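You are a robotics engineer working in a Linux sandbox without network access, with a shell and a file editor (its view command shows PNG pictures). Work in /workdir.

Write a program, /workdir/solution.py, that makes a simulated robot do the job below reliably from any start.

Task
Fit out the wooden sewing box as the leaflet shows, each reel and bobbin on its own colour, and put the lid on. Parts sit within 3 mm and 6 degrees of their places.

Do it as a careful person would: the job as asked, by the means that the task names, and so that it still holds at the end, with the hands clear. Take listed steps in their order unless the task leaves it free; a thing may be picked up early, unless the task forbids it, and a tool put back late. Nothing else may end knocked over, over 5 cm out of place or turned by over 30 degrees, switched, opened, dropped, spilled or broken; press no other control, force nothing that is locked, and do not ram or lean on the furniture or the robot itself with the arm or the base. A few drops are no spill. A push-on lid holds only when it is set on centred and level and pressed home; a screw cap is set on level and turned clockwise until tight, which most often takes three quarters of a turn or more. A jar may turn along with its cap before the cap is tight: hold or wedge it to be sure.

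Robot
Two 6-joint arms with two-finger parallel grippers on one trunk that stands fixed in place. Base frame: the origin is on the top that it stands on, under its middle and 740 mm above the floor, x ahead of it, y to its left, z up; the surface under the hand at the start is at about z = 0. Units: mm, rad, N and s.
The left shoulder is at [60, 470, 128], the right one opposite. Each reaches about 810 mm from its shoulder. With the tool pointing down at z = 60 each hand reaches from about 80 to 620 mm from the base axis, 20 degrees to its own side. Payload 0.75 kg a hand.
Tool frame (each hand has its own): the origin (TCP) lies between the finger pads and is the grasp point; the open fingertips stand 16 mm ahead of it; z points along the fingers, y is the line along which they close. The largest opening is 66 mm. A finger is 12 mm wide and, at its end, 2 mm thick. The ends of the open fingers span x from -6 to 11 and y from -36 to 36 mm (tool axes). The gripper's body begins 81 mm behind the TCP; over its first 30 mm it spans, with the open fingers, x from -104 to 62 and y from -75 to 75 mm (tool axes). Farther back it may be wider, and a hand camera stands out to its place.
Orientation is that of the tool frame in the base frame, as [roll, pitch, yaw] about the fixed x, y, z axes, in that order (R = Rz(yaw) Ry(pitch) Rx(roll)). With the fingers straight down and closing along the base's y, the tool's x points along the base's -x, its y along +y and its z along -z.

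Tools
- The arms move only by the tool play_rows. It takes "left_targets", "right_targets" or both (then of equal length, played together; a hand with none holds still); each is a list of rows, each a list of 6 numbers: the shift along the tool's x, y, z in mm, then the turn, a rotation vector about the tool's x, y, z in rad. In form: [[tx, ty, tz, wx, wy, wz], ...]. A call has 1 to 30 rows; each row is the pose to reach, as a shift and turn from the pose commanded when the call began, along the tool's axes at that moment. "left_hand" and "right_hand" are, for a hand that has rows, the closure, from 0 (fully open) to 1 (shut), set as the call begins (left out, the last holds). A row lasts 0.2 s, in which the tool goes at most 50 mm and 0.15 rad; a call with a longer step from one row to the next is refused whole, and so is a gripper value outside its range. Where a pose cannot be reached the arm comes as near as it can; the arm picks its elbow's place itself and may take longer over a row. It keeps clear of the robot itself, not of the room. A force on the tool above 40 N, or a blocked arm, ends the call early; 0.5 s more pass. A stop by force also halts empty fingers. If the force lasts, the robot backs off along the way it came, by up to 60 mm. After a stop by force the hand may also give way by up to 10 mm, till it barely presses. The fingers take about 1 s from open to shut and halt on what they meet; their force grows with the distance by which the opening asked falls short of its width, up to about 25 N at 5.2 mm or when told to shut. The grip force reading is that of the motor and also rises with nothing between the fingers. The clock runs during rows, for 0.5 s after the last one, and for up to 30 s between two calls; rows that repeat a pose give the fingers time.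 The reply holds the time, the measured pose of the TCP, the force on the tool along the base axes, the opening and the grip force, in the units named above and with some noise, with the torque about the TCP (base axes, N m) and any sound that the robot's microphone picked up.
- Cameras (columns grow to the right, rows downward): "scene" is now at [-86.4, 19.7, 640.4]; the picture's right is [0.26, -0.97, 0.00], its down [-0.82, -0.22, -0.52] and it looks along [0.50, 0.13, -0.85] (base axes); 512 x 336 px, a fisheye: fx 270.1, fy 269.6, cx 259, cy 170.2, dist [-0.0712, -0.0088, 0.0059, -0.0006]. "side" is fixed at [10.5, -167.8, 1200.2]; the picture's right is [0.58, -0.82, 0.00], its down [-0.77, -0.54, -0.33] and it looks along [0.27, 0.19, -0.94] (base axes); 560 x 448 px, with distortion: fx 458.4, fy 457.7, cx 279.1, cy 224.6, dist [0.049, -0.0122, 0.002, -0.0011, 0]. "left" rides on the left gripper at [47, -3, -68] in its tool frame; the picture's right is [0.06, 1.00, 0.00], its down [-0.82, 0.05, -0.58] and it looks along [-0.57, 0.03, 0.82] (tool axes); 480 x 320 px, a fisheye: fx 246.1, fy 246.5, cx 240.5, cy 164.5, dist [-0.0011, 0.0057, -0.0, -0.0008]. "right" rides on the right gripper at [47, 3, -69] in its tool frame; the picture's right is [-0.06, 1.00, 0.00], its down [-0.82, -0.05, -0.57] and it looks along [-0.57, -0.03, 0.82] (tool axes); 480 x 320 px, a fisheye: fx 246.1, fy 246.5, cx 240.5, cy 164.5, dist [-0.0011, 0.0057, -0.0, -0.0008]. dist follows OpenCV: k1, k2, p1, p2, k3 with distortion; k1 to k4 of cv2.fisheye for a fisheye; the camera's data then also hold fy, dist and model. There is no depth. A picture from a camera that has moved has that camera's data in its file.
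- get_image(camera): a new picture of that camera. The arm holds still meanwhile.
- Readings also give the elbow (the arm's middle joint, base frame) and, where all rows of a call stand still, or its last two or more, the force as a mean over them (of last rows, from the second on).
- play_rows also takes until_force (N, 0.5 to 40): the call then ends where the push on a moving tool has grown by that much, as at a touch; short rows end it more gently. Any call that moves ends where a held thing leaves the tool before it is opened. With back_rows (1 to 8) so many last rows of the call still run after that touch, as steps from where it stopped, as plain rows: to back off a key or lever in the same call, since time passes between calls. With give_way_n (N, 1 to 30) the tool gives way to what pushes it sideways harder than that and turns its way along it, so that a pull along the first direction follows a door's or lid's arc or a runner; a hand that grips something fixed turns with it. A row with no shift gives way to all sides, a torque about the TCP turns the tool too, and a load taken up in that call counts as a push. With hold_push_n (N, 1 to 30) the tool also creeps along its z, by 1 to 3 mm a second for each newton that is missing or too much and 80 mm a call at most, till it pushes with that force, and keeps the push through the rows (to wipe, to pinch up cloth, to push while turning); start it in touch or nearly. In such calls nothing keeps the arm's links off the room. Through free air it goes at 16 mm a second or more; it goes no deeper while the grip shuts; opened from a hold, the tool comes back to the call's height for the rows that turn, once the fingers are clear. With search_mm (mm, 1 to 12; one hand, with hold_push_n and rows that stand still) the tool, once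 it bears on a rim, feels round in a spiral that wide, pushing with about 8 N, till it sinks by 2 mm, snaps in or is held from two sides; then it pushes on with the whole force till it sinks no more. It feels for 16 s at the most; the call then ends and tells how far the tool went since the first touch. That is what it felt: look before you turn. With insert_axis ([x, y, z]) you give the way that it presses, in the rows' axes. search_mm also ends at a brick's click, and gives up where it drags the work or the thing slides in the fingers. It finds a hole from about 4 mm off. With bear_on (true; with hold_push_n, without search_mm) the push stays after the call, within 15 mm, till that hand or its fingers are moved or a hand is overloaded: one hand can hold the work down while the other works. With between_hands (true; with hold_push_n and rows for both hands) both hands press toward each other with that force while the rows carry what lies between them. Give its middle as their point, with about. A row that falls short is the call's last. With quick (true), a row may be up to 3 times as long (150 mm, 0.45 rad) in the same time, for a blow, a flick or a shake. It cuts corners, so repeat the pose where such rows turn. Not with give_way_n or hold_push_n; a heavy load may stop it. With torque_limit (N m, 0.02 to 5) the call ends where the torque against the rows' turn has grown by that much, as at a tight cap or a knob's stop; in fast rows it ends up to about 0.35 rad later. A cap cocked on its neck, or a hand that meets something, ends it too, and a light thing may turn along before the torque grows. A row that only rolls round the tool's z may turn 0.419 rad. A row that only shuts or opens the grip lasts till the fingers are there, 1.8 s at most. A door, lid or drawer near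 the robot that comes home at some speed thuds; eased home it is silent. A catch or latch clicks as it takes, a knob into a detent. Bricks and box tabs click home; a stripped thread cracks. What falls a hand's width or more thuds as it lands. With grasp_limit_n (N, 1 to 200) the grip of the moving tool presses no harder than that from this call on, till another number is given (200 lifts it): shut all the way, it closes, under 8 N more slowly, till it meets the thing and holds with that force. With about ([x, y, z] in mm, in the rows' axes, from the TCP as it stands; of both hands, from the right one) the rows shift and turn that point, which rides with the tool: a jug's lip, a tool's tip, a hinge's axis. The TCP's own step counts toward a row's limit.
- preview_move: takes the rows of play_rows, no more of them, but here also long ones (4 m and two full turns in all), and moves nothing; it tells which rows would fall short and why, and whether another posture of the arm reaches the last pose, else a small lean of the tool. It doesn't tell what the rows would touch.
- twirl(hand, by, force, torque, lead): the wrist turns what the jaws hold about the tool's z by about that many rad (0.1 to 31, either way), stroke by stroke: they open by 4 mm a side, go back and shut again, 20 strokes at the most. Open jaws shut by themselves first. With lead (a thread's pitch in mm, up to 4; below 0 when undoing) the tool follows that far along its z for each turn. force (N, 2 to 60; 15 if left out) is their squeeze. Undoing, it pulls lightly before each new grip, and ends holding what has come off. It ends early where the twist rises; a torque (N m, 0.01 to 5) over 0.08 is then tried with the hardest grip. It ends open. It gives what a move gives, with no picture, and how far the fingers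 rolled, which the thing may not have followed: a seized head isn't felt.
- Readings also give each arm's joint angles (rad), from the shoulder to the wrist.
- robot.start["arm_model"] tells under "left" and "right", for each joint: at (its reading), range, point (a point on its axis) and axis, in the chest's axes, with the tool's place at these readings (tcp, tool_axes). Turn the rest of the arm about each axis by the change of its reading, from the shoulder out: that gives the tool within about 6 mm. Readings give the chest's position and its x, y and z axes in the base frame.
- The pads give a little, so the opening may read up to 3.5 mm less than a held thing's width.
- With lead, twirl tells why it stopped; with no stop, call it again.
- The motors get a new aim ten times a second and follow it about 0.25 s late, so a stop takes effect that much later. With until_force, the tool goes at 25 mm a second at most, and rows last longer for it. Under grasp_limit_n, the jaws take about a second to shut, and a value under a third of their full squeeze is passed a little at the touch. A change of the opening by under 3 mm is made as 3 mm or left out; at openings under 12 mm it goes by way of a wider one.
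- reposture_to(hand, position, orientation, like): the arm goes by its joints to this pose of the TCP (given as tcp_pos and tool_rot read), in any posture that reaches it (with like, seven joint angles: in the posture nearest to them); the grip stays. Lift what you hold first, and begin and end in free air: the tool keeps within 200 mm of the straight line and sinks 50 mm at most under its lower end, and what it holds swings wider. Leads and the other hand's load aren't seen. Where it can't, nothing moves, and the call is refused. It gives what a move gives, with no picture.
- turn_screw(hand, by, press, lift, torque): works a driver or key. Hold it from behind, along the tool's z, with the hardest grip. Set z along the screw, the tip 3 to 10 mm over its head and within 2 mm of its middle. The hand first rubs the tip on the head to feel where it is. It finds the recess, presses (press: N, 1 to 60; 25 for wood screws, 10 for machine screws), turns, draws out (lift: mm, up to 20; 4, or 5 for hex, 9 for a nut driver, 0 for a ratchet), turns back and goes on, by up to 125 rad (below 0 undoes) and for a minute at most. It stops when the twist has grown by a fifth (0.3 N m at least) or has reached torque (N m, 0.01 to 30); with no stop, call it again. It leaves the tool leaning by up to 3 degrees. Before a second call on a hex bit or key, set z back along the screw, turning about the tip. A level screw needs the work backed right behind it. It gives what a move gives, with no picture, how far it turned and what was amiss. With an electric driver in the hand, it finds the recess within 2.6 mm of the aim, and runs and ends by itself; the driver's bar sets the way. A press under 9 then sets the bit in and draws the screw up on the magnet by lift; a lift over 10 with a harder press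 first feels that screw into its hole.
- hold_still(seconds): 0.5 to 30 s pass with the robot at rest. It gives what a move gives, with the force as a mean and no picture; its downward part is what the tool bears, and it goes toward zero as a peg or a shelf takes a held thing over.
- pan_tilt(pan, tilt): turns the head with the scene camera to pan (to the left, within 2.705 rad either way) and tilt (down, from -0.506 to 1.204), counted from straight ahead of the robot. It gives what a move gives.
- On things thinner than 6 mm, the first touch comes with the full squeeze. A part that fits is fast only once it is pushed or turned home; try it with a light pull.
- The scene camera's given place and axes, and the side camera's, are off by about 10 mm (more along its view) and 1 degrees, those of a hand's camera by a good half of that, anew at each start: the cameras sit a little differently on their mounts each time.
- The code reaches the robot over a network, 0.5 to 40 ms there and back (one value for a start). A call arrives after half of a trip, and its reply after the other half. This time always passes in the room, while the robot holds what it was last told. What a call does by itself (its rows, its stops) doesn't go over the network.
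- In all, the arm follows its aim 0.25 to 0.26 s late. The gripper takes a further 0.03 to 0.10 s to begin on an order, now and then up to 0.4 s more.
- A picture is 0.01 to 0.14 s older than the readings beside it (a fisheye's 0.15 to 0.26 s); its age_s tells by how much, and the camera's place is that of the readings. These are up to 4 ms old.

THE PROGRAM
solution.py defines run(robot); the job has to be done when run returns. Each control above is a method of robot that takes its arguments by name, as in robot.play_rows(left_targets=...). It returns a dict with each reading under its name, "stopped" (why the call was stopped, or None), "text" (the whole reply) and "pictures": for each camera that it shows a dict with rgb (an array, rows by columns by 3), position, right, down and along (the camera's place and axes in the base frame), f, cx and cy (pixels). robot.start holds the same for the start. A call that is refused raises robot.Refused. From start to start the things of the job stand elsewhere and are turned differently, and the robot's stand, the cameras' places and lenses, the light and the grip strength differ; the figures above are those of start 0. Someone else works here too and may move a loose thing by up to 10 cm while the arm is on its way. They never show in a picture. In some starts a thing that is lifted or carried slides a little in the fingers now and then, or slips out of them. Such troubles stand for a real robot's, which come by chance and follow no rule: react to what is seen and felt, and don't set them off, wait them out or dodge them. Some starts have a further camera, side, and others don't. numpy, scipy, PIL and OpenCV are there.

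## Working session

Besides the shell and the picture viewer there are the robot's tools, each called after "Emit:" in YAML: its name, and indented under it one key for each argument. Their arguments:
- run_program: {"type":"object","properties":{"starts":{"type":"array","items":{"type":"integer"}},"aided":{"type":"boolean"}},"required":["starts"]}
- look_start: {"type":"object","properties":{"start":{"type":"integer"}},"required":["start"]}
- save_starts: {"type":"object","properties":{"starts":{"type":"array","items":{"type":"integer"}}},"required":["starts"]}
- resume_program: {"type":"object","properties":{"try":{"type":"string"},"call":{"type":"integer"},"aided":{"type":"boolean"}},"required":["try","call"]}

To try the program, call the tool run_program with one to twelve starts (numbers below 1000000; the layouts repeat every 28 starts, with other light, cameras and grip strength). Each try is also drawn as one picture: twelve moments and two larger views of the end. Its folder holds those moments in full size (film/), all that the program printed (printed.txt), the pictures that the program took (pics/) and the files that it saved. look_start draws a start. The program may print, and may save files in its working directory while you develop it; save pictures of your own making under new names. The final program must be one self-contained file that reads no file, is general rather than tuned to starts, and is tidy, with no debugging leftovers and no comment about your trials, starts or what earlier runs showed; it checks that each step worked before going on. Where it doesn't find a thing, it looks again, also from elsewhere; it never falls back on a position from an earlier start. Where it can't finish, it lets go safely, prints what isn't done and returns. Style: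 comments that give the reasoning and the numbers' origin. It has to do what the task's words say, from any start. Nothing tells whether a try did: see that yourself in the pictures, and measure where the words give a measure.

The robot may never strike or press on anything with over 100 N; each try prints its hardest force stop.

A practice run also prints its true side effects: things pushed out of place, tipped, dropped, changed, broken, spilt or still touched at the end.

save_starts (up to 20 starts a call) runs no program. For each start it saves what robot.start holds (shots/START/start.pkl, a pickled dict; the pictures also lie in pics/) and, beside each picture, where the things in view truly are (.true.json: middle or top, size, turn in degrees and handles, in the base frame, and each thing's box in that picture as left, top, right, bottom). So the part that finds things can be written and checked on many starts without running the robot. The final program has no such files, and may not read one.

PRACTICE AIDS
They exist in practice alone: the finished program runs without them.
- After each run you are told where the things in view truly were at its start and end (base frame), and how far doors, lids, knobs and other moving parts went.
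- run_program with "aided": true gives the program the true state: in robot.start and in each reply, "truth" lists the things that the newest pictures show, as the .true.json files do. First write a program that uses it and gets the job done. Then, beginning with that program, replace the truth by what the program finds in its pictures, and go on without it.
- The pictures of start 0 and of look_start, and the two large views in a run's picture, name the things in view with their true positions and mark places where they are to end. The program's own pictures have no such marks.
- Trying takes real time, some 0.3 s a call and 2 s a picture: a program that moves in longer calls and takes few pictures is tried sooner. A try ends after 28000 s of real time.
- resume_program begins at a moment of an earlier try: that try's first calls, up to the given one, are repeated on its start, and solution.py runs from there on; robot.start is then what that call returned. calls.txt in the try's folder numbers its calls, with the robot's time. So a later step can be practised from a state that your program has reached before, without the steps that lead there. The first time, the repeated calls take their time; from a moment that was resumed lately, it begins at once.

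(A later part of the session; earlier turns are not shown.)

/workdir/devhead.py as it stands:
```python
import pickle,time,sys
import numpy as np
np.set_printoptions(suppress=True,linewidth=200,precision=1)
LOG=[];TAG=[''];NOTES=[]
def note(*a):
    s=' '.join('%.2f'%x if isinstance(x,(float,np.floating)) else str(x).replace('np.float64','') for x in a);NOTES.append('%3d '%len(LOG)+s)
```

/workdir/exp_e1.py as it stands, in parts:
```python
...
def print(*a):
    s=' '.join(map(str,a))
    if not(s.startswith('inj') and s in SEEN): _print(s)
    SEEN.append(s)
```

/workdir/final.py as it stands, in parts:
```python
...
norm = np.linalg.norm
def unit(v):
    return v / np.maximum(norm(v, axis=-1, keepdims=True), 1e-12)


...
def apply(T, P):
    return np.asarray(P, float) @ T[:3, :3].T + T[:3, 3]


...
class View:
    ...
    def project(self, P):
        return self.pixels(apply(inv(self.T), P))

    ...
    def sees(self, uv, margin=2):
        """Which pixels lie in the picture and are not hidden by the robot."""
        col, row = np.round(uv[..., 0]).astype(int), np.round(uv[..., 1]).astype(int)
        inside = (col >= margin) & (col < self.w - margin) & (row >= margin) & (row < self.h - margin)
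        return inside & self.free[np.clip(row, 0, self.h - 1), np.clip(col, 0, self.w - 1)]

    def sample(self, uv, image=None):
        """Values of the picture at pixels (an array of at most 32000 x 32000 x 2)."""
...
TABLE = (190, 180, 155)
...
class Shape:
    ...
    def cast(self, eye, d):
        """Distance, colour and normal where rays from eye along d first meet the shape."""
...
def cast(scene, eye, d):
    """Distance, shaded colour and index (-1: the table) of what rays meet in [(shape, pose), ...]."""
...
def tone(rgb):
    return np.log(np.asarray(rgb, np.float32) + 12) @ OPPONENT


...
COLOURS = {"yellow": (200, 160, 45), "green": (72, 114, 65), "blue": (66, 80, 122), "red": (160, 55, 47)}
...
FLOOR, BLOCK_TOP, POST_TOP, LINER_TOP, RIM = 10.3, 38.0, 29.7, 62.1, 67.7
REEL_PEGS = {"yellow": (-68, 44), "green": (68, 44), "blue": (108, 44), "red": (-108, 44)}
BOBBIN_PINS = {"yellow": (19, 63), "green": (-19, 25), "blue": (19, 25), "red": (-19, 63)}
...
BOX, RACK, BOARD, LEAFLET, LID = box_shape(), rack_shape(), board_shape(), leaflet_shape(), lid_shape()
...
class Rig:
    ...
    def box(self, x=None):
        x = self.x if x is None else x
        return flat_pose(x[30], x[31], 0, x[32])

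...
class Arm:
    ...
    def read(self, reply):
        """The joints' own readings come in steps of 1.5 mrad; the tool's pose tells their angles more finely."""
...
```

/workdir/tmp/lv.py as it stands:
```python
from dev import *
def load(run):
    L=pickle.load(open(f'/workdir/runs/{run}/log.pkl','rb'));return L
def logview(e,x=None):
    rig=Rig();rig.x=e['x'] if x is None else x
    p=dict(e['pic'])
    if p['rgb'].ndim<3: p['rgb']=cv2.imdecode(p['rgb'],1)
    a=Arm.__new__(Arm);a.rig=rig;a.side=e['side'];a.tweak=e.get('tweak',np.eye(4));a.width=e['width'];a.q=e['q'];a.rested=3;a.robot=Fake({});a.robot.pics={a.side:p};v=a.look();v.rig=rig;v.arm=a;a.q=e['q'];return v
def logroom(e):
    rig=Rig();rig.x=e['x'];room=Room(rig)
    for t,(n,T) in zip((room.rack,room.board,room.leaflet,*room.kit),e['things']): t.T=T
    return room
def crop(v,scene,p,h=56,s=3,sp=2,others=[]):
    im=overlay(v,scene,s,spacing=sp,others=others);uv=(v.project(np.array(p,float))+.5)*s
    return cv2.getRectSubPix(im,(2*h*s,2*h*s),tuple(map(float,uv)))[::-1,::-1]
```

```bash
cd /workdir; cat src/b_shape.py src/e_things.py
```

```text
# ----------------------------------------------------------------------------------------------
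# Shapes: things made of blocks and turned parts, which can be ray-cast and have edges
# ----------------------------------------------------------------------------------------------
# Colours of upward faces as the cameras show them where the table top reads TABLE. Only their
# ratios are used, so that brightness and colour cast drop out.
TABLE = (190, 180, 155)
WOOD = (182, 142, 90)
FELT = (130, 118, 91)
DIM = (70, 46, 20)
PAPER = (200, 185, 155)
BRASS = (160, 112, 30)
BLACK = (32, 30, 28)


class Shape:
    def __init__(self):
        self.blocks, self.segments, self.lines, self.rims = [], [], [], []
        self.solids, self.fixed = [], {}
        # A dull thing may be lighter or darker than the shadows behind it.
        self.shiny = self.dull = False

    def solid(self, x, y, z, radius=0.0):
        """Room that the hands must keep out of: a block, grown sideways by radius."""
        self.solids.append([*np.mean([x, y, z], 1), *np.ptp([x, y, z], axis=1) / 2, radius])
        return self

    def post(self, x, y, z, radius):
        return self.solid((x, x), (y, y), z, radius)

    def block(self, x, y, z, colour, shade=0.6, edges=True):
        """A block over the ranges x, y, z; its sides are darker than its top by shade."""
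        self.blocks.append([x[0], y[0], z[0], x[1], y[1], z[1], *colour, shade])
        if edges:
            for a in (0, 1):
                for b in (0, 1):
                    self.line((x[0], y[a], z[b]), (x[1], y[a], z[b]))
                    self.line((x[a], y[0], z[b]), (x[a], y[1], z[b]))
                    self.line((x[a], y[b], z[0]), (x[a], y[b], z[1]))
        return self

    def line(self, a, b):
        self.lines.append([*a, *b])

    def turned(self, x, y, profile, colour, shade=0.6):
        """The surface that the (radius, z) points sweep about an upright axis through x, y."""
        for a, b in zip(profile, profile[1:]):
            self.segments.append([x, y, *a, *b, *colour, shade])
        for r, z in profile:
            if r > 0 and [x, y, r, z] not in self.rims:
                self.rims.append([x, y, r, z])
        return self

    def cast(self, eye, d):
        """Distance, colour and normal where rays from eye along d first meet the shape."""
        n = len(d)
        best, look, normal = np.full(n, np.inf), np.zeros((n, 4)), np.zeros((n, 3))
        every = np.arange(n)
        d = np.where(np.abs(d) < 1e-9, 1e-9, d)
        if self.blocks:
            B = np.array(self.blocks, float)
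            enter, leave = [], []
            for k in range(3):
                a, b = (B[:, k] - eye[k]) / d[:, k:k + 1], (B[:, k + 3] - eye[k]) / d[:, k:k + 1]
                enter.append(np.minimum(a, b))
                leave.append(np.maximum(a, b))
            t = np.maximum(np.maximum(enter[0], enter[1]), enter[2])
            t = np.where((t <= np.minimum(np.minimum(leave[0], leave[1]), leave[2])) & (t > 0), t, np.inf)
            i = t.argmin(1)
            axis = np.stack([e[every, i] for e in enter], 1).argmax(1)
            best, look = t[every, i], B[i, 6:]
            normal[every, axis] = -np.sign(d[every, axis])
        for x, y, segments, middle, reach in self.lathes():
            o = eye - (x, y, 0)
            to_middle = UP * middle - o
            near = np.flatnonzero(to_middle @ to_middle - (d @ to_middle) ** 2 < reach ** 2)
            if not len(near):
                continue
            e = d[near]
            dd, od, oo = (e[:, :2] ** 2).sum(1)[:, None], (e[:, :2] @ o[:2])[:, None], o[:2] @ o[:2]
            r0, z0, r1, z1 = segments[:, 2:6].T
            level = np.abs(z1 - z0) < 1e-6
            slope = (r1 - r0) / np.where(level, 1, z1 - z0)
            r_eye, dz = r0 + slope * (o[2] - z0), e[:, 2:]
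            a, b, c = dd - (slope * dz) ** 2, od - r_eye * slope * dz, oo - r_eye ** 2
            root = np.sqrt(np.maximum(b * b - a * c, 0))
            t = np.full(a.shape, np.inf)
            for sign in (-1, 1):
                s = (-b + sign * root) / np.where(np.abs(a) < 1e-12, 1e-12, a)
                z = o[2] + s * dz
                t = np.where((root > 0) & (s > 0) & (s < t) & ((z - z0) * (z - z1) <= 0) & ~level, s, t)
            s = (z0 - o[2]) / dz
            rr = oo + 2 * s * od + s * s * dd
            t = np.where(level & (s > 0) & ((rr - r0 ** 2) * (rr - r1 ** 2) <= 0), s, t)
            i = t.argmin(1)
            t = t[np.arange(len(near)), i]
            hit = t < best[near]
            i, t, e, near = i[hit], t[hit], e[hit], near[hit]
            out = unit((o + e * t[:, None])[:, :2])
            m = unit(np.c_[out * (z1 - z0)[i, None], (r0 - r1)[i]])
            best[near], look[near] = t, segments[i, 6:]
            normal[near] = -m * np.sign((m * e).sum(1))[:, None]
        return best, look, normal

    def ball(self):
        """The middle and radius of a ball round all that can be seen of the shape."""
        if not hasattr(self, "bounds"):
            P = [b[k:k + 3] for b in self.blocks for k in (0, 3)]
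            P += [(x + k * r, y + k * r, z) for x, y, r, z in self.rims for k in (-1, 1)]
            self.bounds = (np.min(P, 0) + np.max(P, 0)) / 2, norm(np.ptp(P, axis=0)) / 2 + 2
        return self.bounds

    def lathes(self):
        """The turned segments by axis, with a ball round each group to skip rays that miss it."""
        if not hasattr(self, "groups"):
            S, self.groups = np.array(self.segments, float).reshape(-1, 10), []
            for x, y in np.unique(S[:, :2], axis=0):
                G = S[(S[:, 0] == x) & (S[:, 1] == y)]
                z = G[:, [3, 5]]
                reach = np.hypot(G[:, [2, 4]].max(), np.ptp(z) / 2) + 0.1
                self.groups.append((x, y, G, (z.min() + z.max()) / 2, reach))
        return self.groups

    def edges(self, eye, spacing):
        """Points and tangents of all sharp edges, and of the outlines of turned parts from eye."""
        if spacing not in self.fixed:
            P, D = [np.zeros((0, 3))], [np.zeros((0, 3))]
            for line in np.array(self.lines, float):
                a, b = line[:3], line[3:]
                n = int(norm(b - a) / (1.5 * spacing))
                P.append(a + np.outer((np.arange(n) + 0.5) / max(n, 1), b - a))
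                D.append(np.tile(unit(b - a), (n, 1)))
            for x, y, r, z in self.rims:
                n = max(8, int(2 * np.pi * r / spacing))
                c, s = np.cos(np.arange(n) * 2 * np.pi / n), np.sin(np.arange(n) * 2 * np.pi / n)
                P.append(np.c_[x + r * c, y + r * s, np.full(n, z)])
                D.append(np.c_[-s, c, np.zeros(n)])
            self.fixed[spacing] = np.vstack(P), np.vstack(D)
        P, D = [[a] for a in self.fixed[spacing]]
        for x, y, r0, z0, r1, z1, *_ in self.segments:
            if z1 == z0:
                continue
            away, toward = np.hypot(eye[0] - x, eye[1] - y), np.arctan2(eye[1] - y, eye[0] - x)
            cos = (r0 + (r1 - r0) / (z1 - z0) * (eye[2] - z0)) / max(away, 1e-6)
            if abs(cos) >= 1:
                continue
            n = max(1, int(np.hypot(r1 - r0, z1 - z0) / spacing))
            for angle in (toward + np.arccos(cos), toward - np.arccos(cos)):
                c, s = np.cos(angle), np.sin(angle)
                a, b = np.array([x + r0 * c, y + r0 * s, z0]), np.array([x + r1 * c, y + r1 * s, z1])
                P.append(a + np.outer((np.arange(n) + 0.5) / n, b - a))
                D.append(np.tile(unit(b - a), (n, 1)))
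        return np.vstack(P), np.vstack(D)


def cast(scene, eye, d):
    """Distance, shaded colour and index (-1: the table) of what rays meet in [(shape, pose), ...]."""
    best = np.where(d[:, 2] < -1e-3, -eye[2] / np.minimum(d[:, 2], -1e-3), 1e4)
    colour, which = np.tile(np.array(TABLE, float), (len(d), 1)), np.full(len(d), -1)
    for i, (shape, T) in enumerate(scene):
        middle, radius = shape.ball()
        to_middle = apply(T, middle) - eye
        near = np.flatnonzero(to_middle @ to_middle - (d @ to_middle) ** 2 < radius ** 2)
        if len(near):
            t, look, normal = shape.cast(apply(inv(T), eye), d[near] @ T[:3, :3])
            hit = t < best[near]
            facing_up = np.clip(normal[hit] @ T[2, :3], 0, 1)[:, None]
            colour[near[hit]] = look[hit, :3] * (look[hit, 3:] + (1 - look[hit, 3:]) * facing_up)
            best[near[hit]], which[near[hit]] = t[hit], i
    return best, colour, which


# ----------------------------------------------------------------------------------------------
# The kit. Sizes in mm, as measured in hand-camera pictures; z = 0 is each thing's underside.
# ----------------------------------------------------------------------------------------------
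COLOURS = {"yellow": (200, 160, 45), "green": (72, 114, 65), "blue": (66, 80, 122), "red": (160, 55, 47)}
# Places in the box, as the leaflet shows them: x along it, y toward the side with the reels.
FLOOR, BLOCK_TOP, POST_TOP, LINER_TOP, RIM = 10.3, 38.0, 29.7, 62.1, 67.7
REEL_PEGS = {"yellow": (-68, 44), "green": (68, 44), "blue": (108, 44), "red": (-108, 44)}
BOBBIN_PINS = {"yellow": (19, 63), "green": (-19, 25), "blue": (19, 25), "red": (-19, 63)}
TAPE_RING, CUSHION_RING, NEEDLE_SOCKET, THIMBLE_POST = (88, -44), (-88, -44), (20, -44), (-20, -44)


def box_shape():
    s, slot = Shape(), 2.15
    s.block((-135, 135), (-91, 91), (2.7, FLOOR), FELT, edges=False).solid((-135, 135), (-91, 91), (0, FLOOR))
    for k in (-1, 1):
        s.block((-140, 140), sorted((k * 90.7, k * 96)), (2.7, RIM), WOOD, 0.5)
        s.block(sorted((k * 134.7, k * 140)), (-90.7, 90.7), (2.7, RIM), WOOD, 0.5)
        for x in ((-134.7, -44 - slot), (-44 + slot, 44 - slot), (44 + slot, 134.7)):
            s.block(x, sorted((k * 86, k * 90.7)), (FLOOR, LINER_TOP), WOOD, 0.5)
        for y in ((-86, -slot), (slot, 86)):
            s.block(sorted((k * 130, k * 134.7)), y, (FLOOR, LINER_TOP), WOOD, 0.5)
        # The slots for the dividers lie in shadow.
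        for x in (-44, 44):
            s.block((x - slot, x + slot), sorted((k * 86.1, k * 90.7)), (FLOOR, 59), DIM, 0.5, False)
        s.block(sorted((k * 130.1, k * 134.7)), (-slot, slot), (FLOOR, 59), DIM, 0.5, False)
        for x, y, top in ((130, 86, LINER_TOP), (135, 91, RIM)):
            s.solid((-140, 140), (k * y, k * 96), (0, top)).solid((k * x, k * 140), (-96, 96), (0, top))
    s.block((-38, 38), (6, 82), (FLOOR, BLOCK_TOP), WOOD, 0.45).solid((-38, 38), (6, 82), (0, BLOCK_TOP))
    for colour, (x, y) in REEL_PEGS.items():
        s.turned(x, y, [(17.1, FLOOR + 0.2), (5.3, FLOOR + 0.2)], COLOURS[colour])
        s.turned(x, y, [(2.8, FLOOR), (2.8, 42.3), (1.6, 43.8), (0, 43.8)], WOOD).post(x, y, (0, 44), 3)
    for colour, (x, y) in BOBBIN_PINS.items():
        s.turned(x, y, [(13.7, BLOCK_TOP + 0.2), (4.3, BLOCK_TOP + 0.2)], COLOURS[colour])
        s.turned(x, y, [(2.3, BLOCK_TOP), (2.3, 50.8), (1.3, 51.8), (0, 51.8)], BRASS).post(x, y, (0, 52), 3)
    for place, inner, outer, top in ((TAPE_RING, 25.35, 29.1, 18.4), (CUSHION_RING, 25.35, 29.1, 18.4),
                                     (NEEDLE_SOCKET, 10.25, 13.45, 30.3)):
        s.turned(*place, [(outer, FLOOR), (outer, top), (inner, top), (inner, FLOOR)], WOOD, 0.45)
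        s.post(*place, (0, top), outer)
    s.turned(*THIMBLE_POST, [(11.9, FLOOR), (11.9, POST_TOP), (5, POST_TOP), (5, 46.8), (0, 46.8)], WOOD, 0.5)
    return s.post(*THIMBLE_POST, (0, POST_TOP), 12).post(*THIMBLE_POST, (0, 47), 5)


def rack_shape():
    s, colour = Shape(), (185, 150, 100)
    s.block((-75, 75), (-48, 48), (0, 8), colour, 0.55).solid((-75, 75), (-48, 48), (0, 8))
    for x in (-55, 55):
        for y in ((-48, -34.4), (-29.6, -2.4), (2.4, 29.6), (34.4, 48)):
            s.block((x - 8, x + 8), y, (8, 26), colour, 0.55)
        s.solid((x - 8, x + 8), (-48, 48), (0, 26))
    return s


def board_shape():
    """The board that the bobbins come on, with its row of pins, row of pegs, post and ring."""
    s, colour = Shape(), (215, 182, 126)
    s.block((-104, 104), (-123, 123), (0, 8), colour, 0.55).solid((-104, 104), (-123, 123), (0, 8))
    for x, y, r, top in [(x, y, 2, top) for x, top in ((8, 24), (71, 22)) for y in (-90, -30, 30, 90)] + [(-61, 27, 3.5, 22)]:
        s.turned(x, y, [(r, 8), (r, top), (0, top)], WOOD, 0.45).post(x, y, (0, top), r + 0.5)
    return s.turned(-62, -22, [(12.7, 8), (12.7, 24), (10.2, 24), (10.2, 8)], WOOD, 0.4).post(-62, -22, (0, 24), 13)


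def leaflet_shape():
    """The card, drawn lying flat, with its pictures; LEAFLET_LEAN stands it up, facing along -x."""
    s, dark, pale = Shape(), (115, 85, 50), (165, 135, 105)
    s.block((-208, 208), (4, 305), (-2, 0), PAPER).solid((-208, 208), (0, 305), (-40, 0))
    for u, v, colour in (((-168, -96), (197, 247), dark), ((-33, 37), (197, 247), pale), ((99, 169), (197, 247), pale),
                         ((-168, -96), (109, 159), pale), ((-64, 69), (102, 163), pale), ((99, 169), (109, 159), pale),
                         ((-168, -98), (21, 72), pale), ((-42, 48), (25, 87), dark), ((86, 186), (16, 84), dark),
                         ((-196, 107), (279, 297), (140, 128, 112))):
        s.block(u, v, (0, 0.01), colour)
    return s


class Part(Shape):
    """A shape that gets picked up and fitted.

    width: between the pads. holds: places (x, z) on it for the pads, the best first.
    Heights above its seat: at gate it can catch on the box, under free it is past that, at drop it is let go.
    clear: a score above which a picture surely shows it."""

    def __init__(self, width, height, colour, holds, gate, free, drop, half_length=0.0):
        super().__init__()
        self.width, self.height, self.holds, self.half_length = width, height, holds, half_length
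        self.colour, self.gate, self.free, self.clear = colour, gate, free, 0.75
        self.round, self.flat, self.flips, self.topples = not half_length, width < 10, False, 90 * DEG
        # The poses, in its seat's axes, in which it may be let go. A wide part leaves the fingers
        # little room: if need be it is let go higher, or leaning.
        self.leaves = [pose(UP * drop)] + [pose(UP * (drop + 4), rot(np.array(w) * 5 * DEG)) for w in (
            (0, 0, 0), (1, 1, 0), (1, -1, 0), (-1, 1, 0), (-1, -1, 0)) if width > 40]
        if self.round:
            self.post(0, 0, (0, height), width / 2)

    def outline(self, profile, colour, shade=0.6):
        return self.turned(0, 0, profile, colour, shade)


def reel_shape(colour):
    s = Part(28, 44, colour, [(0, 35), (0, 27)], gate=33.5, free=29, drop=3)
    s.flips = True
    for z, k in ((0, 1), (44, -1)):
        s.outline([(3.25, z), (4.4, z)], WOOD).outline([(4.4, z), (11.3, z)], colour)
        s.outline([(11.3, z), (13.9, z + k * 0.5), (13.9, z + k * 3.05), (12.95, z + k * 3.05)], WOOD, 0.7)
    return s.outline([(3.25, 0), (3.25, 44)], DIM).outline([(12.95, 3.05), (12.95, 40.95)], colour, 0.5)


def bobbin_shape(colour):
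    s = Part(20.4, 12, colour, [(0, 10)], gate=13.8, free=9.5, drop=3)
    s.flips = True
    s.outline([(2.9, 12), (10.15, 12), (10.15, 11), (9.65, 11), (9.65, 1), (10.15, 1)], colour, 0.6)
    return s.outline([(10.15, 1), (10.15, 0), (2.9, 0)], colour, 0.4).outline([(2.9, 0), (2.9, 12)], DIM)


def tape_shape():
    s = Part(48.5, 21, (215, 125, 136), [(0, 18.5)], gate=8.1, free=14, drop=5.5)
    s.outline([(0, 0), (22, 0), (24.25, 1.7), (24.25, 17.1), (20.8, 20.5), (7.7, 20.5)], s.colour, 0.7)
    return s.outline([(7.7, 20.5), (7.7, 21), (0, 21)], (215, 205, 185))


def needle_case_shape():
    s = Part(17.5, 50.5, (95, 68, 45), [(0, 40), (0, 31)], gate=20, free=15, drop=3)
    s.dull = True
    s.outline([(0, 0), (7.3, 0), (8.6, 1.5), (8.6, 31), (8.75, 31)], s.colour, 0.7)
    s.outline([(8.75, 31), (8.75, 34)], BRASS, 0.8)
    return s.outline([(8.75, 34), (8.75, 45.8), (7.3, 49), (0, 50.5)], s.colour, 0.7)


def thimble_shape():
    s = Part(18, 22, (195, 185, 168), [(0, 14)], gate=17, free=12, drop=2)
    s.shiny, s.topples, s.clear = True, 96 * DEG, 0.62
    s.outline([(8.3, 0), (9.6, 0), (9.5, 2), (6.5, 20.8), (0, 22)], s.colour, 0.58)
    return s.outline([(8.3, 0), (5.5, 20), (0, 20)], (50, 46, 42))


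def pincushion_shape():
    s = Part(48.6, 34.5, (145, 47, 44), [(0, 19.5), (0, 24)], gate=8.1, free=14, drop=5)
    s.outline([(0, 0), (12, 0), (17.5, 2.5), (21, 5.5), (23, 9), (24.3, 14), (24.3, 18), (23.6, 22), (22, 27),
               (19.5, 30), (16.5, 32), (12, 33.7), (7.1, 34.5)], s.colour, 0.8)
    return s.outline([(7.1, 34.5), (0, 34.5)], (65, 90, 58))


def divider_shape(half_length, notches, notched_above):
    holds = [(x, 36.5) for x in (0, -20, 20, -35, 35, -55, 55, -66, 66) if not notched_above or abs(abs(x) - 44) > 15]
    colour = (185, 150, 100)
    s = Part(4, 44, colour, holds, gate=51.8, free=50.3, drop=0, half_length=half_length)
    whole, cut = ((0, 22), (22, 44)) if notched_above else ((22, 44), (0, 22))
    s.block((-half_length, half_length), (-2, 2), whole, colour, 0.55)
    ends = [-half_length, *[x + k * 2.3 for x in notches for k in (-1, 1)], half_length]
    for x in zip(ends[::2], ends[1::2]):
        s.block(x, (-2, 2), cut, colour, 0.55)
    return s.solid((-half_length, half_length), (-2, 2), (0, 44))


def lid_shape():
    colour = (200, 150, 90)
    s = Part(28, 36, colour, [(0, 26)], gate=5.6, free=4.1, drop=0, half_length=134)
    for k in (-1, 1):
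        s.block((-134, 134), sorted((k * 69.9, k * 89.8)), (0, 7), colour, 0.5)
        s.block(sorted((k * 114, k * 134)), (-69.9, 69.9), (0, 7), colour, 0.5)
    s.block((-11, 11), (-69.9, 69.9), (0, 7), colour, 0.5).solid((-134, 134), (-90, 90), (0, 7)).post(0, 0, (0, 37), 14)
    return s.outline([(7, 7), (7, 13.2), (12.4, 19), (14.1, 24), (13.9, 29), (11.2, 34.2), (0, 36)], (75, 45, 28), 0.8)


BOX, RACK, BOARD, LEAFLET, LID = box_shape(), rack_shape(), board_shape(), leaflet_shape(), lid_shape()
LONG_DIVIDER, SHORT_DIVIDER = divider_shape(133.8, (-44, 44), True), divider_shape(89.8, (0,), False)
LYING_DIVIDER = [pose((0, 22 * k, 2), rot((k * np.pi / 2, 0, 0))) for k in (1, -1)]
LEAFLET_LEAN = pose(R=rot((0, 0, -np.pi / 2)) @ rot((60 * DEG, 0, 0)))


class Thing:
    """A shape in the room at the pose T (None while unknown), perhaps with a seat in the box.

    score: how well a hand camera's picture last bore that pose out. last: where it was before it went missing."""

    def __init__(self, name, shape, seat=None):
        self.name, self.shape, self.seat = name, shape, seat
        self.T, self.last, self.taken_at, self.score, self.not_at = None, None, None, 0.0, []
        self.seated = self.handled = False

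    def lose(self):
        self.last = self.last if self.T is None else self.T
        self.T, self.seated, self.score = None, False, 0.0

    @property
    def middle(self):
        return apply(self.T, (0, 0, self.shape.height / 2))


def kit():
    """The things to fit, in the leaflet's order."""
    things = [Thing("long divider", LONG_DIVIDER, flat_pose(0, 0, FLOOR))]
    things += [Thing("short divider", SHORT_DIVIDER, flat_pose(x, 0, FLOOR, np.pi / 2)) for x in (-44, 44)]
    things += [Thing(c + " reel", reel_shape(COLOURS[c]), flat_pose(*p, FLOOR)) for c, p in REEL_PEGS.items()]
    things += [Thing(c + " bobbin", bobbin_shape(COLOURS[c]), flat_pose(*p, BLOCK_TOP)) for c, p in BOBBIN_PINS.items()]
    return things + [Thing("tape measure", tape_shape(), flat_pose(*TAPE_RING, FLOOR)),
                     Thing("needle case", needle_case_shape(), flat_pose(*NEEDLE_SOCKET, FLOOR)),
                     Thing("thimble", thimble_shape(), flat_pose(*THIMBLE_POST, POST_TOP)),
                     Thing("pincushion", pincushion_shape(), flat_pose(*CUSHION_RING, FLOOR)),
                     Thing("lid", LID, flat_pose(0, 0, LINER_TOP))]
```

```bash
cd /workdir; cat > tmp/u3.py <<'E'
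exec(open('tmp/lv.py').read())
import glob,os
names=list(COLOURS);C=unit(np.array([tone(COLOURS[c])[1:] for c in names])-tone(TABLE)[1:])
done={}
for d in sorted(glob.glob('runs/03*_start*'),reverse=True):
    s=int(d.split('start')[1])
    if s in done or not os.path.exists(d+'/log.pkl'): continue
    L=pickle.load(open(d+'/log.pkl','rb'))['log']
    if len(L)<16: continue
    acc=np.zeros((8,2))
    for i in range(5,14):
        try: v=logview(L[i],L[i+1]['x'])
        except Exception: continue
        B=v.rig.box();eye=v.T[:3,3];ref=tone(np.median(v.smooth[v.free],0))
        for k,(p,z) in enumerate([(REEL_PEGS[c],FLOOR+.3) for c in names]+[(BOBBIN_PINS[c],BLOCK_TOP+.3) for c in names]):
            a=np.arange(12)*np.pi/6;P=apply(B,np.c_[p[0]+9*np.cos(a),p[1]+9*np.sin(a),0*a+z]);uv=v.project(P)
            ok=v.sees(uv)&(cast([(BOX,B)],eye,unit(P-eye))[0]>norm(P-eye,axis=1)-1)
            if ok.sum()>4: acc[k]+=(tone(np.median(v.sample(uv)[ok],0))-ref)[1:]
    acc[:4]-=acc[:4].mean(0);acc[4:]-=acc[4:].mean(0)
    Cc=np.array([tone(COLOURS[c])[1:] for c in names]);Cc=unit(Cc-Cc.mean(0))
    done[s]=''.join(names[j][0] for j in (unit(acc)@Cc.T).argmax(1))
import collections
print(len(done),len({s%28 for s in done}),collections.Counter(done.values()),[s for s in done if done[s]!='ygbrygbr'])
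E
./py tmp/u3.py
cat > tmp/lint.py <<'E'
import ast,re,sys,collections
src=open('/workdir/final.py').read();tree=ast.parse(src)
loads=collections.Counter(n.id for n in ast.walk(tree) if isinstance(n,ast.Name) and isinstance(n.ctx,ast.Load))
attrs=collections.Counter(n.attr for n in ast.walk(tree) if isinstance(n,ast.Attribute) and isinstance(n.ctx,ast.Load))
for n in tree.body:
    if isinstance(n,(ast.Import,ast.ImportFrom)):
        for a in n.names:
            if not loads[(a.asname or a.name)]: print('unused import',a.name)
    if isinstance(n,(ast.FunctionDef,ast.ClassDef)) and not loads[n.name]: print('unused def',n.name)
    if isinstance(n,ast.Assign):
        for t in ast.walk(n):
            if isinstance(t,ast.Name) and isinstance(t.ctx,ast.Store) and not loads[t.id]: print('unused global',t.id)
    if isinstance(n,ast.ClassDef):
        for m in n.body:
            if isinstance(m,ast.FunctionDef) and not attrs[m.name] and not m.name.startswith('__'): print('unused method',n.name,m.name)
for a in {n.attr for n in ast.walk(tree) if isinstance(n,ast.Attribute) and isinstance(n.ctx,ast.Store)}:
    if not attrs[a]: print('unused attr',a)
import builtins
G={n.name for n in tree.body if isinstance(n,(ast.FunctionDef,ast.ClassDef))}|{t.id for n in tree.body if isinstance(n,ast.Assign) for t in ast.walk(n) if isinstance(t,ast.Name)}|{(a.asname or a.name) for n in tree.body if isinstance(n,(ast.Import,ast.ImportFrom)) for a in n.names}|set(dir(builtins))
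def fns():
    for n in tree.body:
        if isinstance(n,ast.FunctionDef): yield n
        if isinstance(n,ast.ClassDef): yield from (m for m in n.body if isinstance(m,ast.FunctionDef))
for f in fns():
    l={n.id for n in ast.walk(f) if isinstance(n,ast.Name) and isinstance(n.ctx,ast.Load)}
    st={n.id for n in ast.walk(f) if isinstance(n,ast.Name) and isinstance(n.ctx,ast.Store)}|{n.arg for n in ast.walk(f) if isinstance(n,ast.arg)}|{n.name for n in ast.walk(f) if isinstance(n,ast.ExceptHandler) and n.name}
    inner={n.name for n in ast.walk(f) if isinstance(n,ast.FunctionDef)}
    for x in st-l-{'_','self'}: print('unused local',f.name,x)
    for x in l-st-G-inner: print('UNDEFINED',f.name,x)
for i,l in enumerate(src.split('\n'),1):
    if len(l)>120: print(i,len(l),end='; ')
print()
E
./mkfinal 2>&1 | tail -2; python tmp/lint.py
```

```text
46 25 Counter({'ygbrygbr': 46}) []
2775 final.py
18
unused import least_squares
unused def wrap
unused def run
unused local approach trouble
599 126; 1016 125; 1043 124; 1212 133; 1324 123; 1555 122; 1572 124; 1589 129; 1661 125; 1680 122; 1682 126; 1777 123; 1786 121; 1808 125; 1858 130; 1943 135; 1950 140; 1986 123; 2003 125; 2018 141; 2019 125; 2044 125; 2055 121; 2056 128; 2059 135; 2072 122; 2088 138; 2113 125; 2116 127; 2132 127; 2144 130; 2183 125; 2222 128; 2249 125; 2315 124; 2333 129; 2389 124; 2451 124; 2466 127; 2608 128; 2653 125; 
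```

```bash
cd /workdir; grep -n "wrap(\|least_squares" dev.py devhead.py devtail.py tmp/lv.py | head; for f in src/*.py; do awk -v f=$(basename $f) 'length>120 && !/^ *note\(/{print f":"FNR":"$0}' $f; done
```

```text
e_things.py:57:    for x, y, r, top in [(x, y, 2, top) for x, top in ((8, 24), (71, 22)) for y in (-90, -30, 30, 90)] + [(-61, 27, 3.5, 22)]:
f_arm.py:274:        fit = max((Fit(lambda T: [edges], np.eye(4), information(5, 0.008), (10, 6, 4, 2), T) for T in begins), key=contrast)
g_box.py:20:        edges, turns = visible_edges(view, BOX, guess, others, 5), np.arange(-5, 6) * 0.015 if slide else (-0.015, 0, 0.015)
g_match.py:146:    all_ways, real, imaginary = (cv2.GaussianBlur(np.float32(a), (0, 0), size) for a in (np.abs(sharp) ** 3, sharp.real, sharp.imag))
h_room.py:64:        level = np.hypot(np.maximum(x, 0), np.maximum(y, 0)) + np.minimum(np.maximum(x, y), 0) - S[:, 6].astype(np.float32)
i_plan.py:186:    across, found = grasps(part, holds, np.add.outer((-90, 90), np.arange(-48, 49, 4)).ravel() * DEG, part.width < 25), []
i_plan.py:203:        goals = [flat_pose(x, 0, CARRY_LEVEL + 30) @ pose(R=rot((k * 40 * DEG, 0, 0))) for x in (300, 380) for k in (-1, 1)]
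i_plan.py:220:    ease = {side: min((leave_costs(room, side, seat @ G, thing, seat, "seat", part.width).min(1) + base).min() for seat in seats)
j_worker.py:61:        arches = [(0, 0), (0, 0.12), (0.12, 0.12), (0, 0.35), (0.06, 0), (0.25, -0.15), (0.25, 0.3), (0.5, -0.35), (0.55, 0)]
j_worker.py:80:        detours = [[]] + [[np.array([waist, shoulder, elbow, 0, np.pi - shoulder - elbow, roll]) for waist, roll in stops]
j_worker.py:82:                          for stops in ([half[[0, 5]]], [start[[0, 5]], end[[0, 5]]], [(inward, start[5]), (inward, end[5])])]
j_worker.py:177:                poses = np.array([shifted(pad @ pose(R=rot((0, a * DEG, 0))) @ inv(pad) @ guess, guess[:3, :3] @ (x, 0, z))
j_worker.py:186:        edges = visible_edges(view, thing.shape, guess, self.room.scene([thing]) + view.others, spacing_for(thing.shape))
j_worker.py:209:        fits = [self.fit(thing, [view], thing.T, prior, (6, 4, 2), T) for T in (thing.T, self.slid(thing, view, thing.T, 8))]
k_find.py:12:    return flat_pose(*place[:2], place[2] + part.width / 2, yaw) @ pose(R=rot((0, part.topples, 0))) @ pose(-UP * part.height / 2)
k_find.py:102:        score, T = self.find_large(view, [(LEAFLET, np.eye(4))], np.arange(-3, 4) * 8 * DEG, [room.leaflet], LEAFLET_LEAN, [(540, 40)])
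k_find.py:109:        for turn, slant, distance in ((0, 30, 280), (0.8, 25, 260), (-0.8, 25, 260), (0, 50, 300), (1.6, 20, 230), (-1.6, 20, 230))[:count]:
k_find.py:146:                need = np.maximum(need - self.showing(self.lens[arm.side], view.T[None])[0] * np.where(clear, 0.8, 0.2), 0)
k_find.py:164:        return [[(thing, np.eye(4))] + [(t, flat_pose(0, 0, 0, turn) @ place) for t, place in inside] for turn in (0, np.pi)]
k_find.py:179:                    fit = Fit(lambda T: [group_edges(view, shapes, T, scene)], T, information((5, 5, 1), (0.005, 0.005, 0.05)), (8, 5, 3, 2))
k_find.py:181:                    if score > 0.3 and fit.count > 60 and fit.share > 0.45 and (best is None or fit.share + score > best[0]):
k_find.py:206:            for k in np.flatnonzero(np.abs(inside) < part.width / 2 + part.height / 4) if inside.min() > -part.width else ():
k_find.py:217:        group, grain = [(part, np.eye(4))], np.clip(norm(poses[0][:3, 3] - view.T[:3, 3]) / view.f, part.width / 20, 2.5)
k_find.py:218:        found = match_outline(view, part, poses, reach, scene) if part.shiny else match(view, group, poses, reach, grain, scene)
k_find.py:221:                fit = Fit(lambda T: [visible_edges(view, part, T, scene, 1.5)], T, information((3, 3, 0.5), (0.06, 0.06, 0.1)), (3, 2))
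k_find.py:234:        return (scene, np.isin(view.behind, [-1] + [i for i, t in enumerate(fixed) if t is room.board or t.shape is LID]),
k_find.py:250:            score, T = max((score, T), self.judge(view, thing, self.resting_poses(thing, thing.middle), 16, scene)[0], key=lambda j: j[0])
k_find.py:276:            places = [self.place_of(view, uv, scene) for uv in blobs(view, ground | inside & (thing in in_box), thing.shape)]
k_find.py:279:            offers += [(*self.judge(view, thing, self.resting_poses(thing, place), thing.shape.width / 3 + 6, scene)[0], thing)
k_find.py:295:        rivals = [t for t in parts if t.T is not None and norm(t.middle - middle) < (t.shape.width + thing.shape.width) * 0.45]
k_find.py:308:                    poses = [camera_pose(point, bearing(arm.side, point) + turn + aside, (slant + more) * DEG, distance + farther)
k_find.py:348:            weights.insert(0, np.float32(np.exp(-0.5 * (norm((TABLE_POINTS - thing.last[:3, 3])[:, :2], axis=1) / 80) ** 2)))
k_find.py:387:                poses = scattered(poses, 35, spread * np.array([1.5, 1, 1]), spread * np.array([0.04, 0.01, 0.01]), self.random)
k_find.py:416:            score, T = self.find_large(view, [(thing.shape, np.eye(4))], np.arange(18) * 10 * DEG, [thing], LYING_DIVIDER[0])
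l_job.py:16:            self.travel(arm, shifted(target, way_in(target) * (above(target, start) - target)[2, 3]), **arm.opened(opening))
l_job.py:35:        before, now = (pose_costs(self.room, arm.side, T @ plan.take, thing, T, opening, lenient=True) for T in (start, thing.T))
l_job.py:93:        if thing.T is not None and norm(thing.middle - apply(self.rig.box() @ thing.seat, UP * thing.shape.height / 2)) < 4:
l_job.py:156:        cost = 3 * np.cos(azimuth - heading(seat)) ** 2 + abs(azimuth - toward) / 2 + distance / 100 - 2 * slant - 8 * shown
l_job.py:172:        cost = np.array([leave_costs(self.room, arm.side, goal @ spins @ inv(arm.hold), thing, goal, onto, arm.plan.span, True)
l_job.py:320:            options = plans(self.room, thing, thing.T, seat_goals(self.room, thing), "seat", [taker.side], [self.figure(giver)])
l_job.py:367:        """Make sure that a thing sits, with up to four views if the first don't show it. One that doesn't is loose again."""
```

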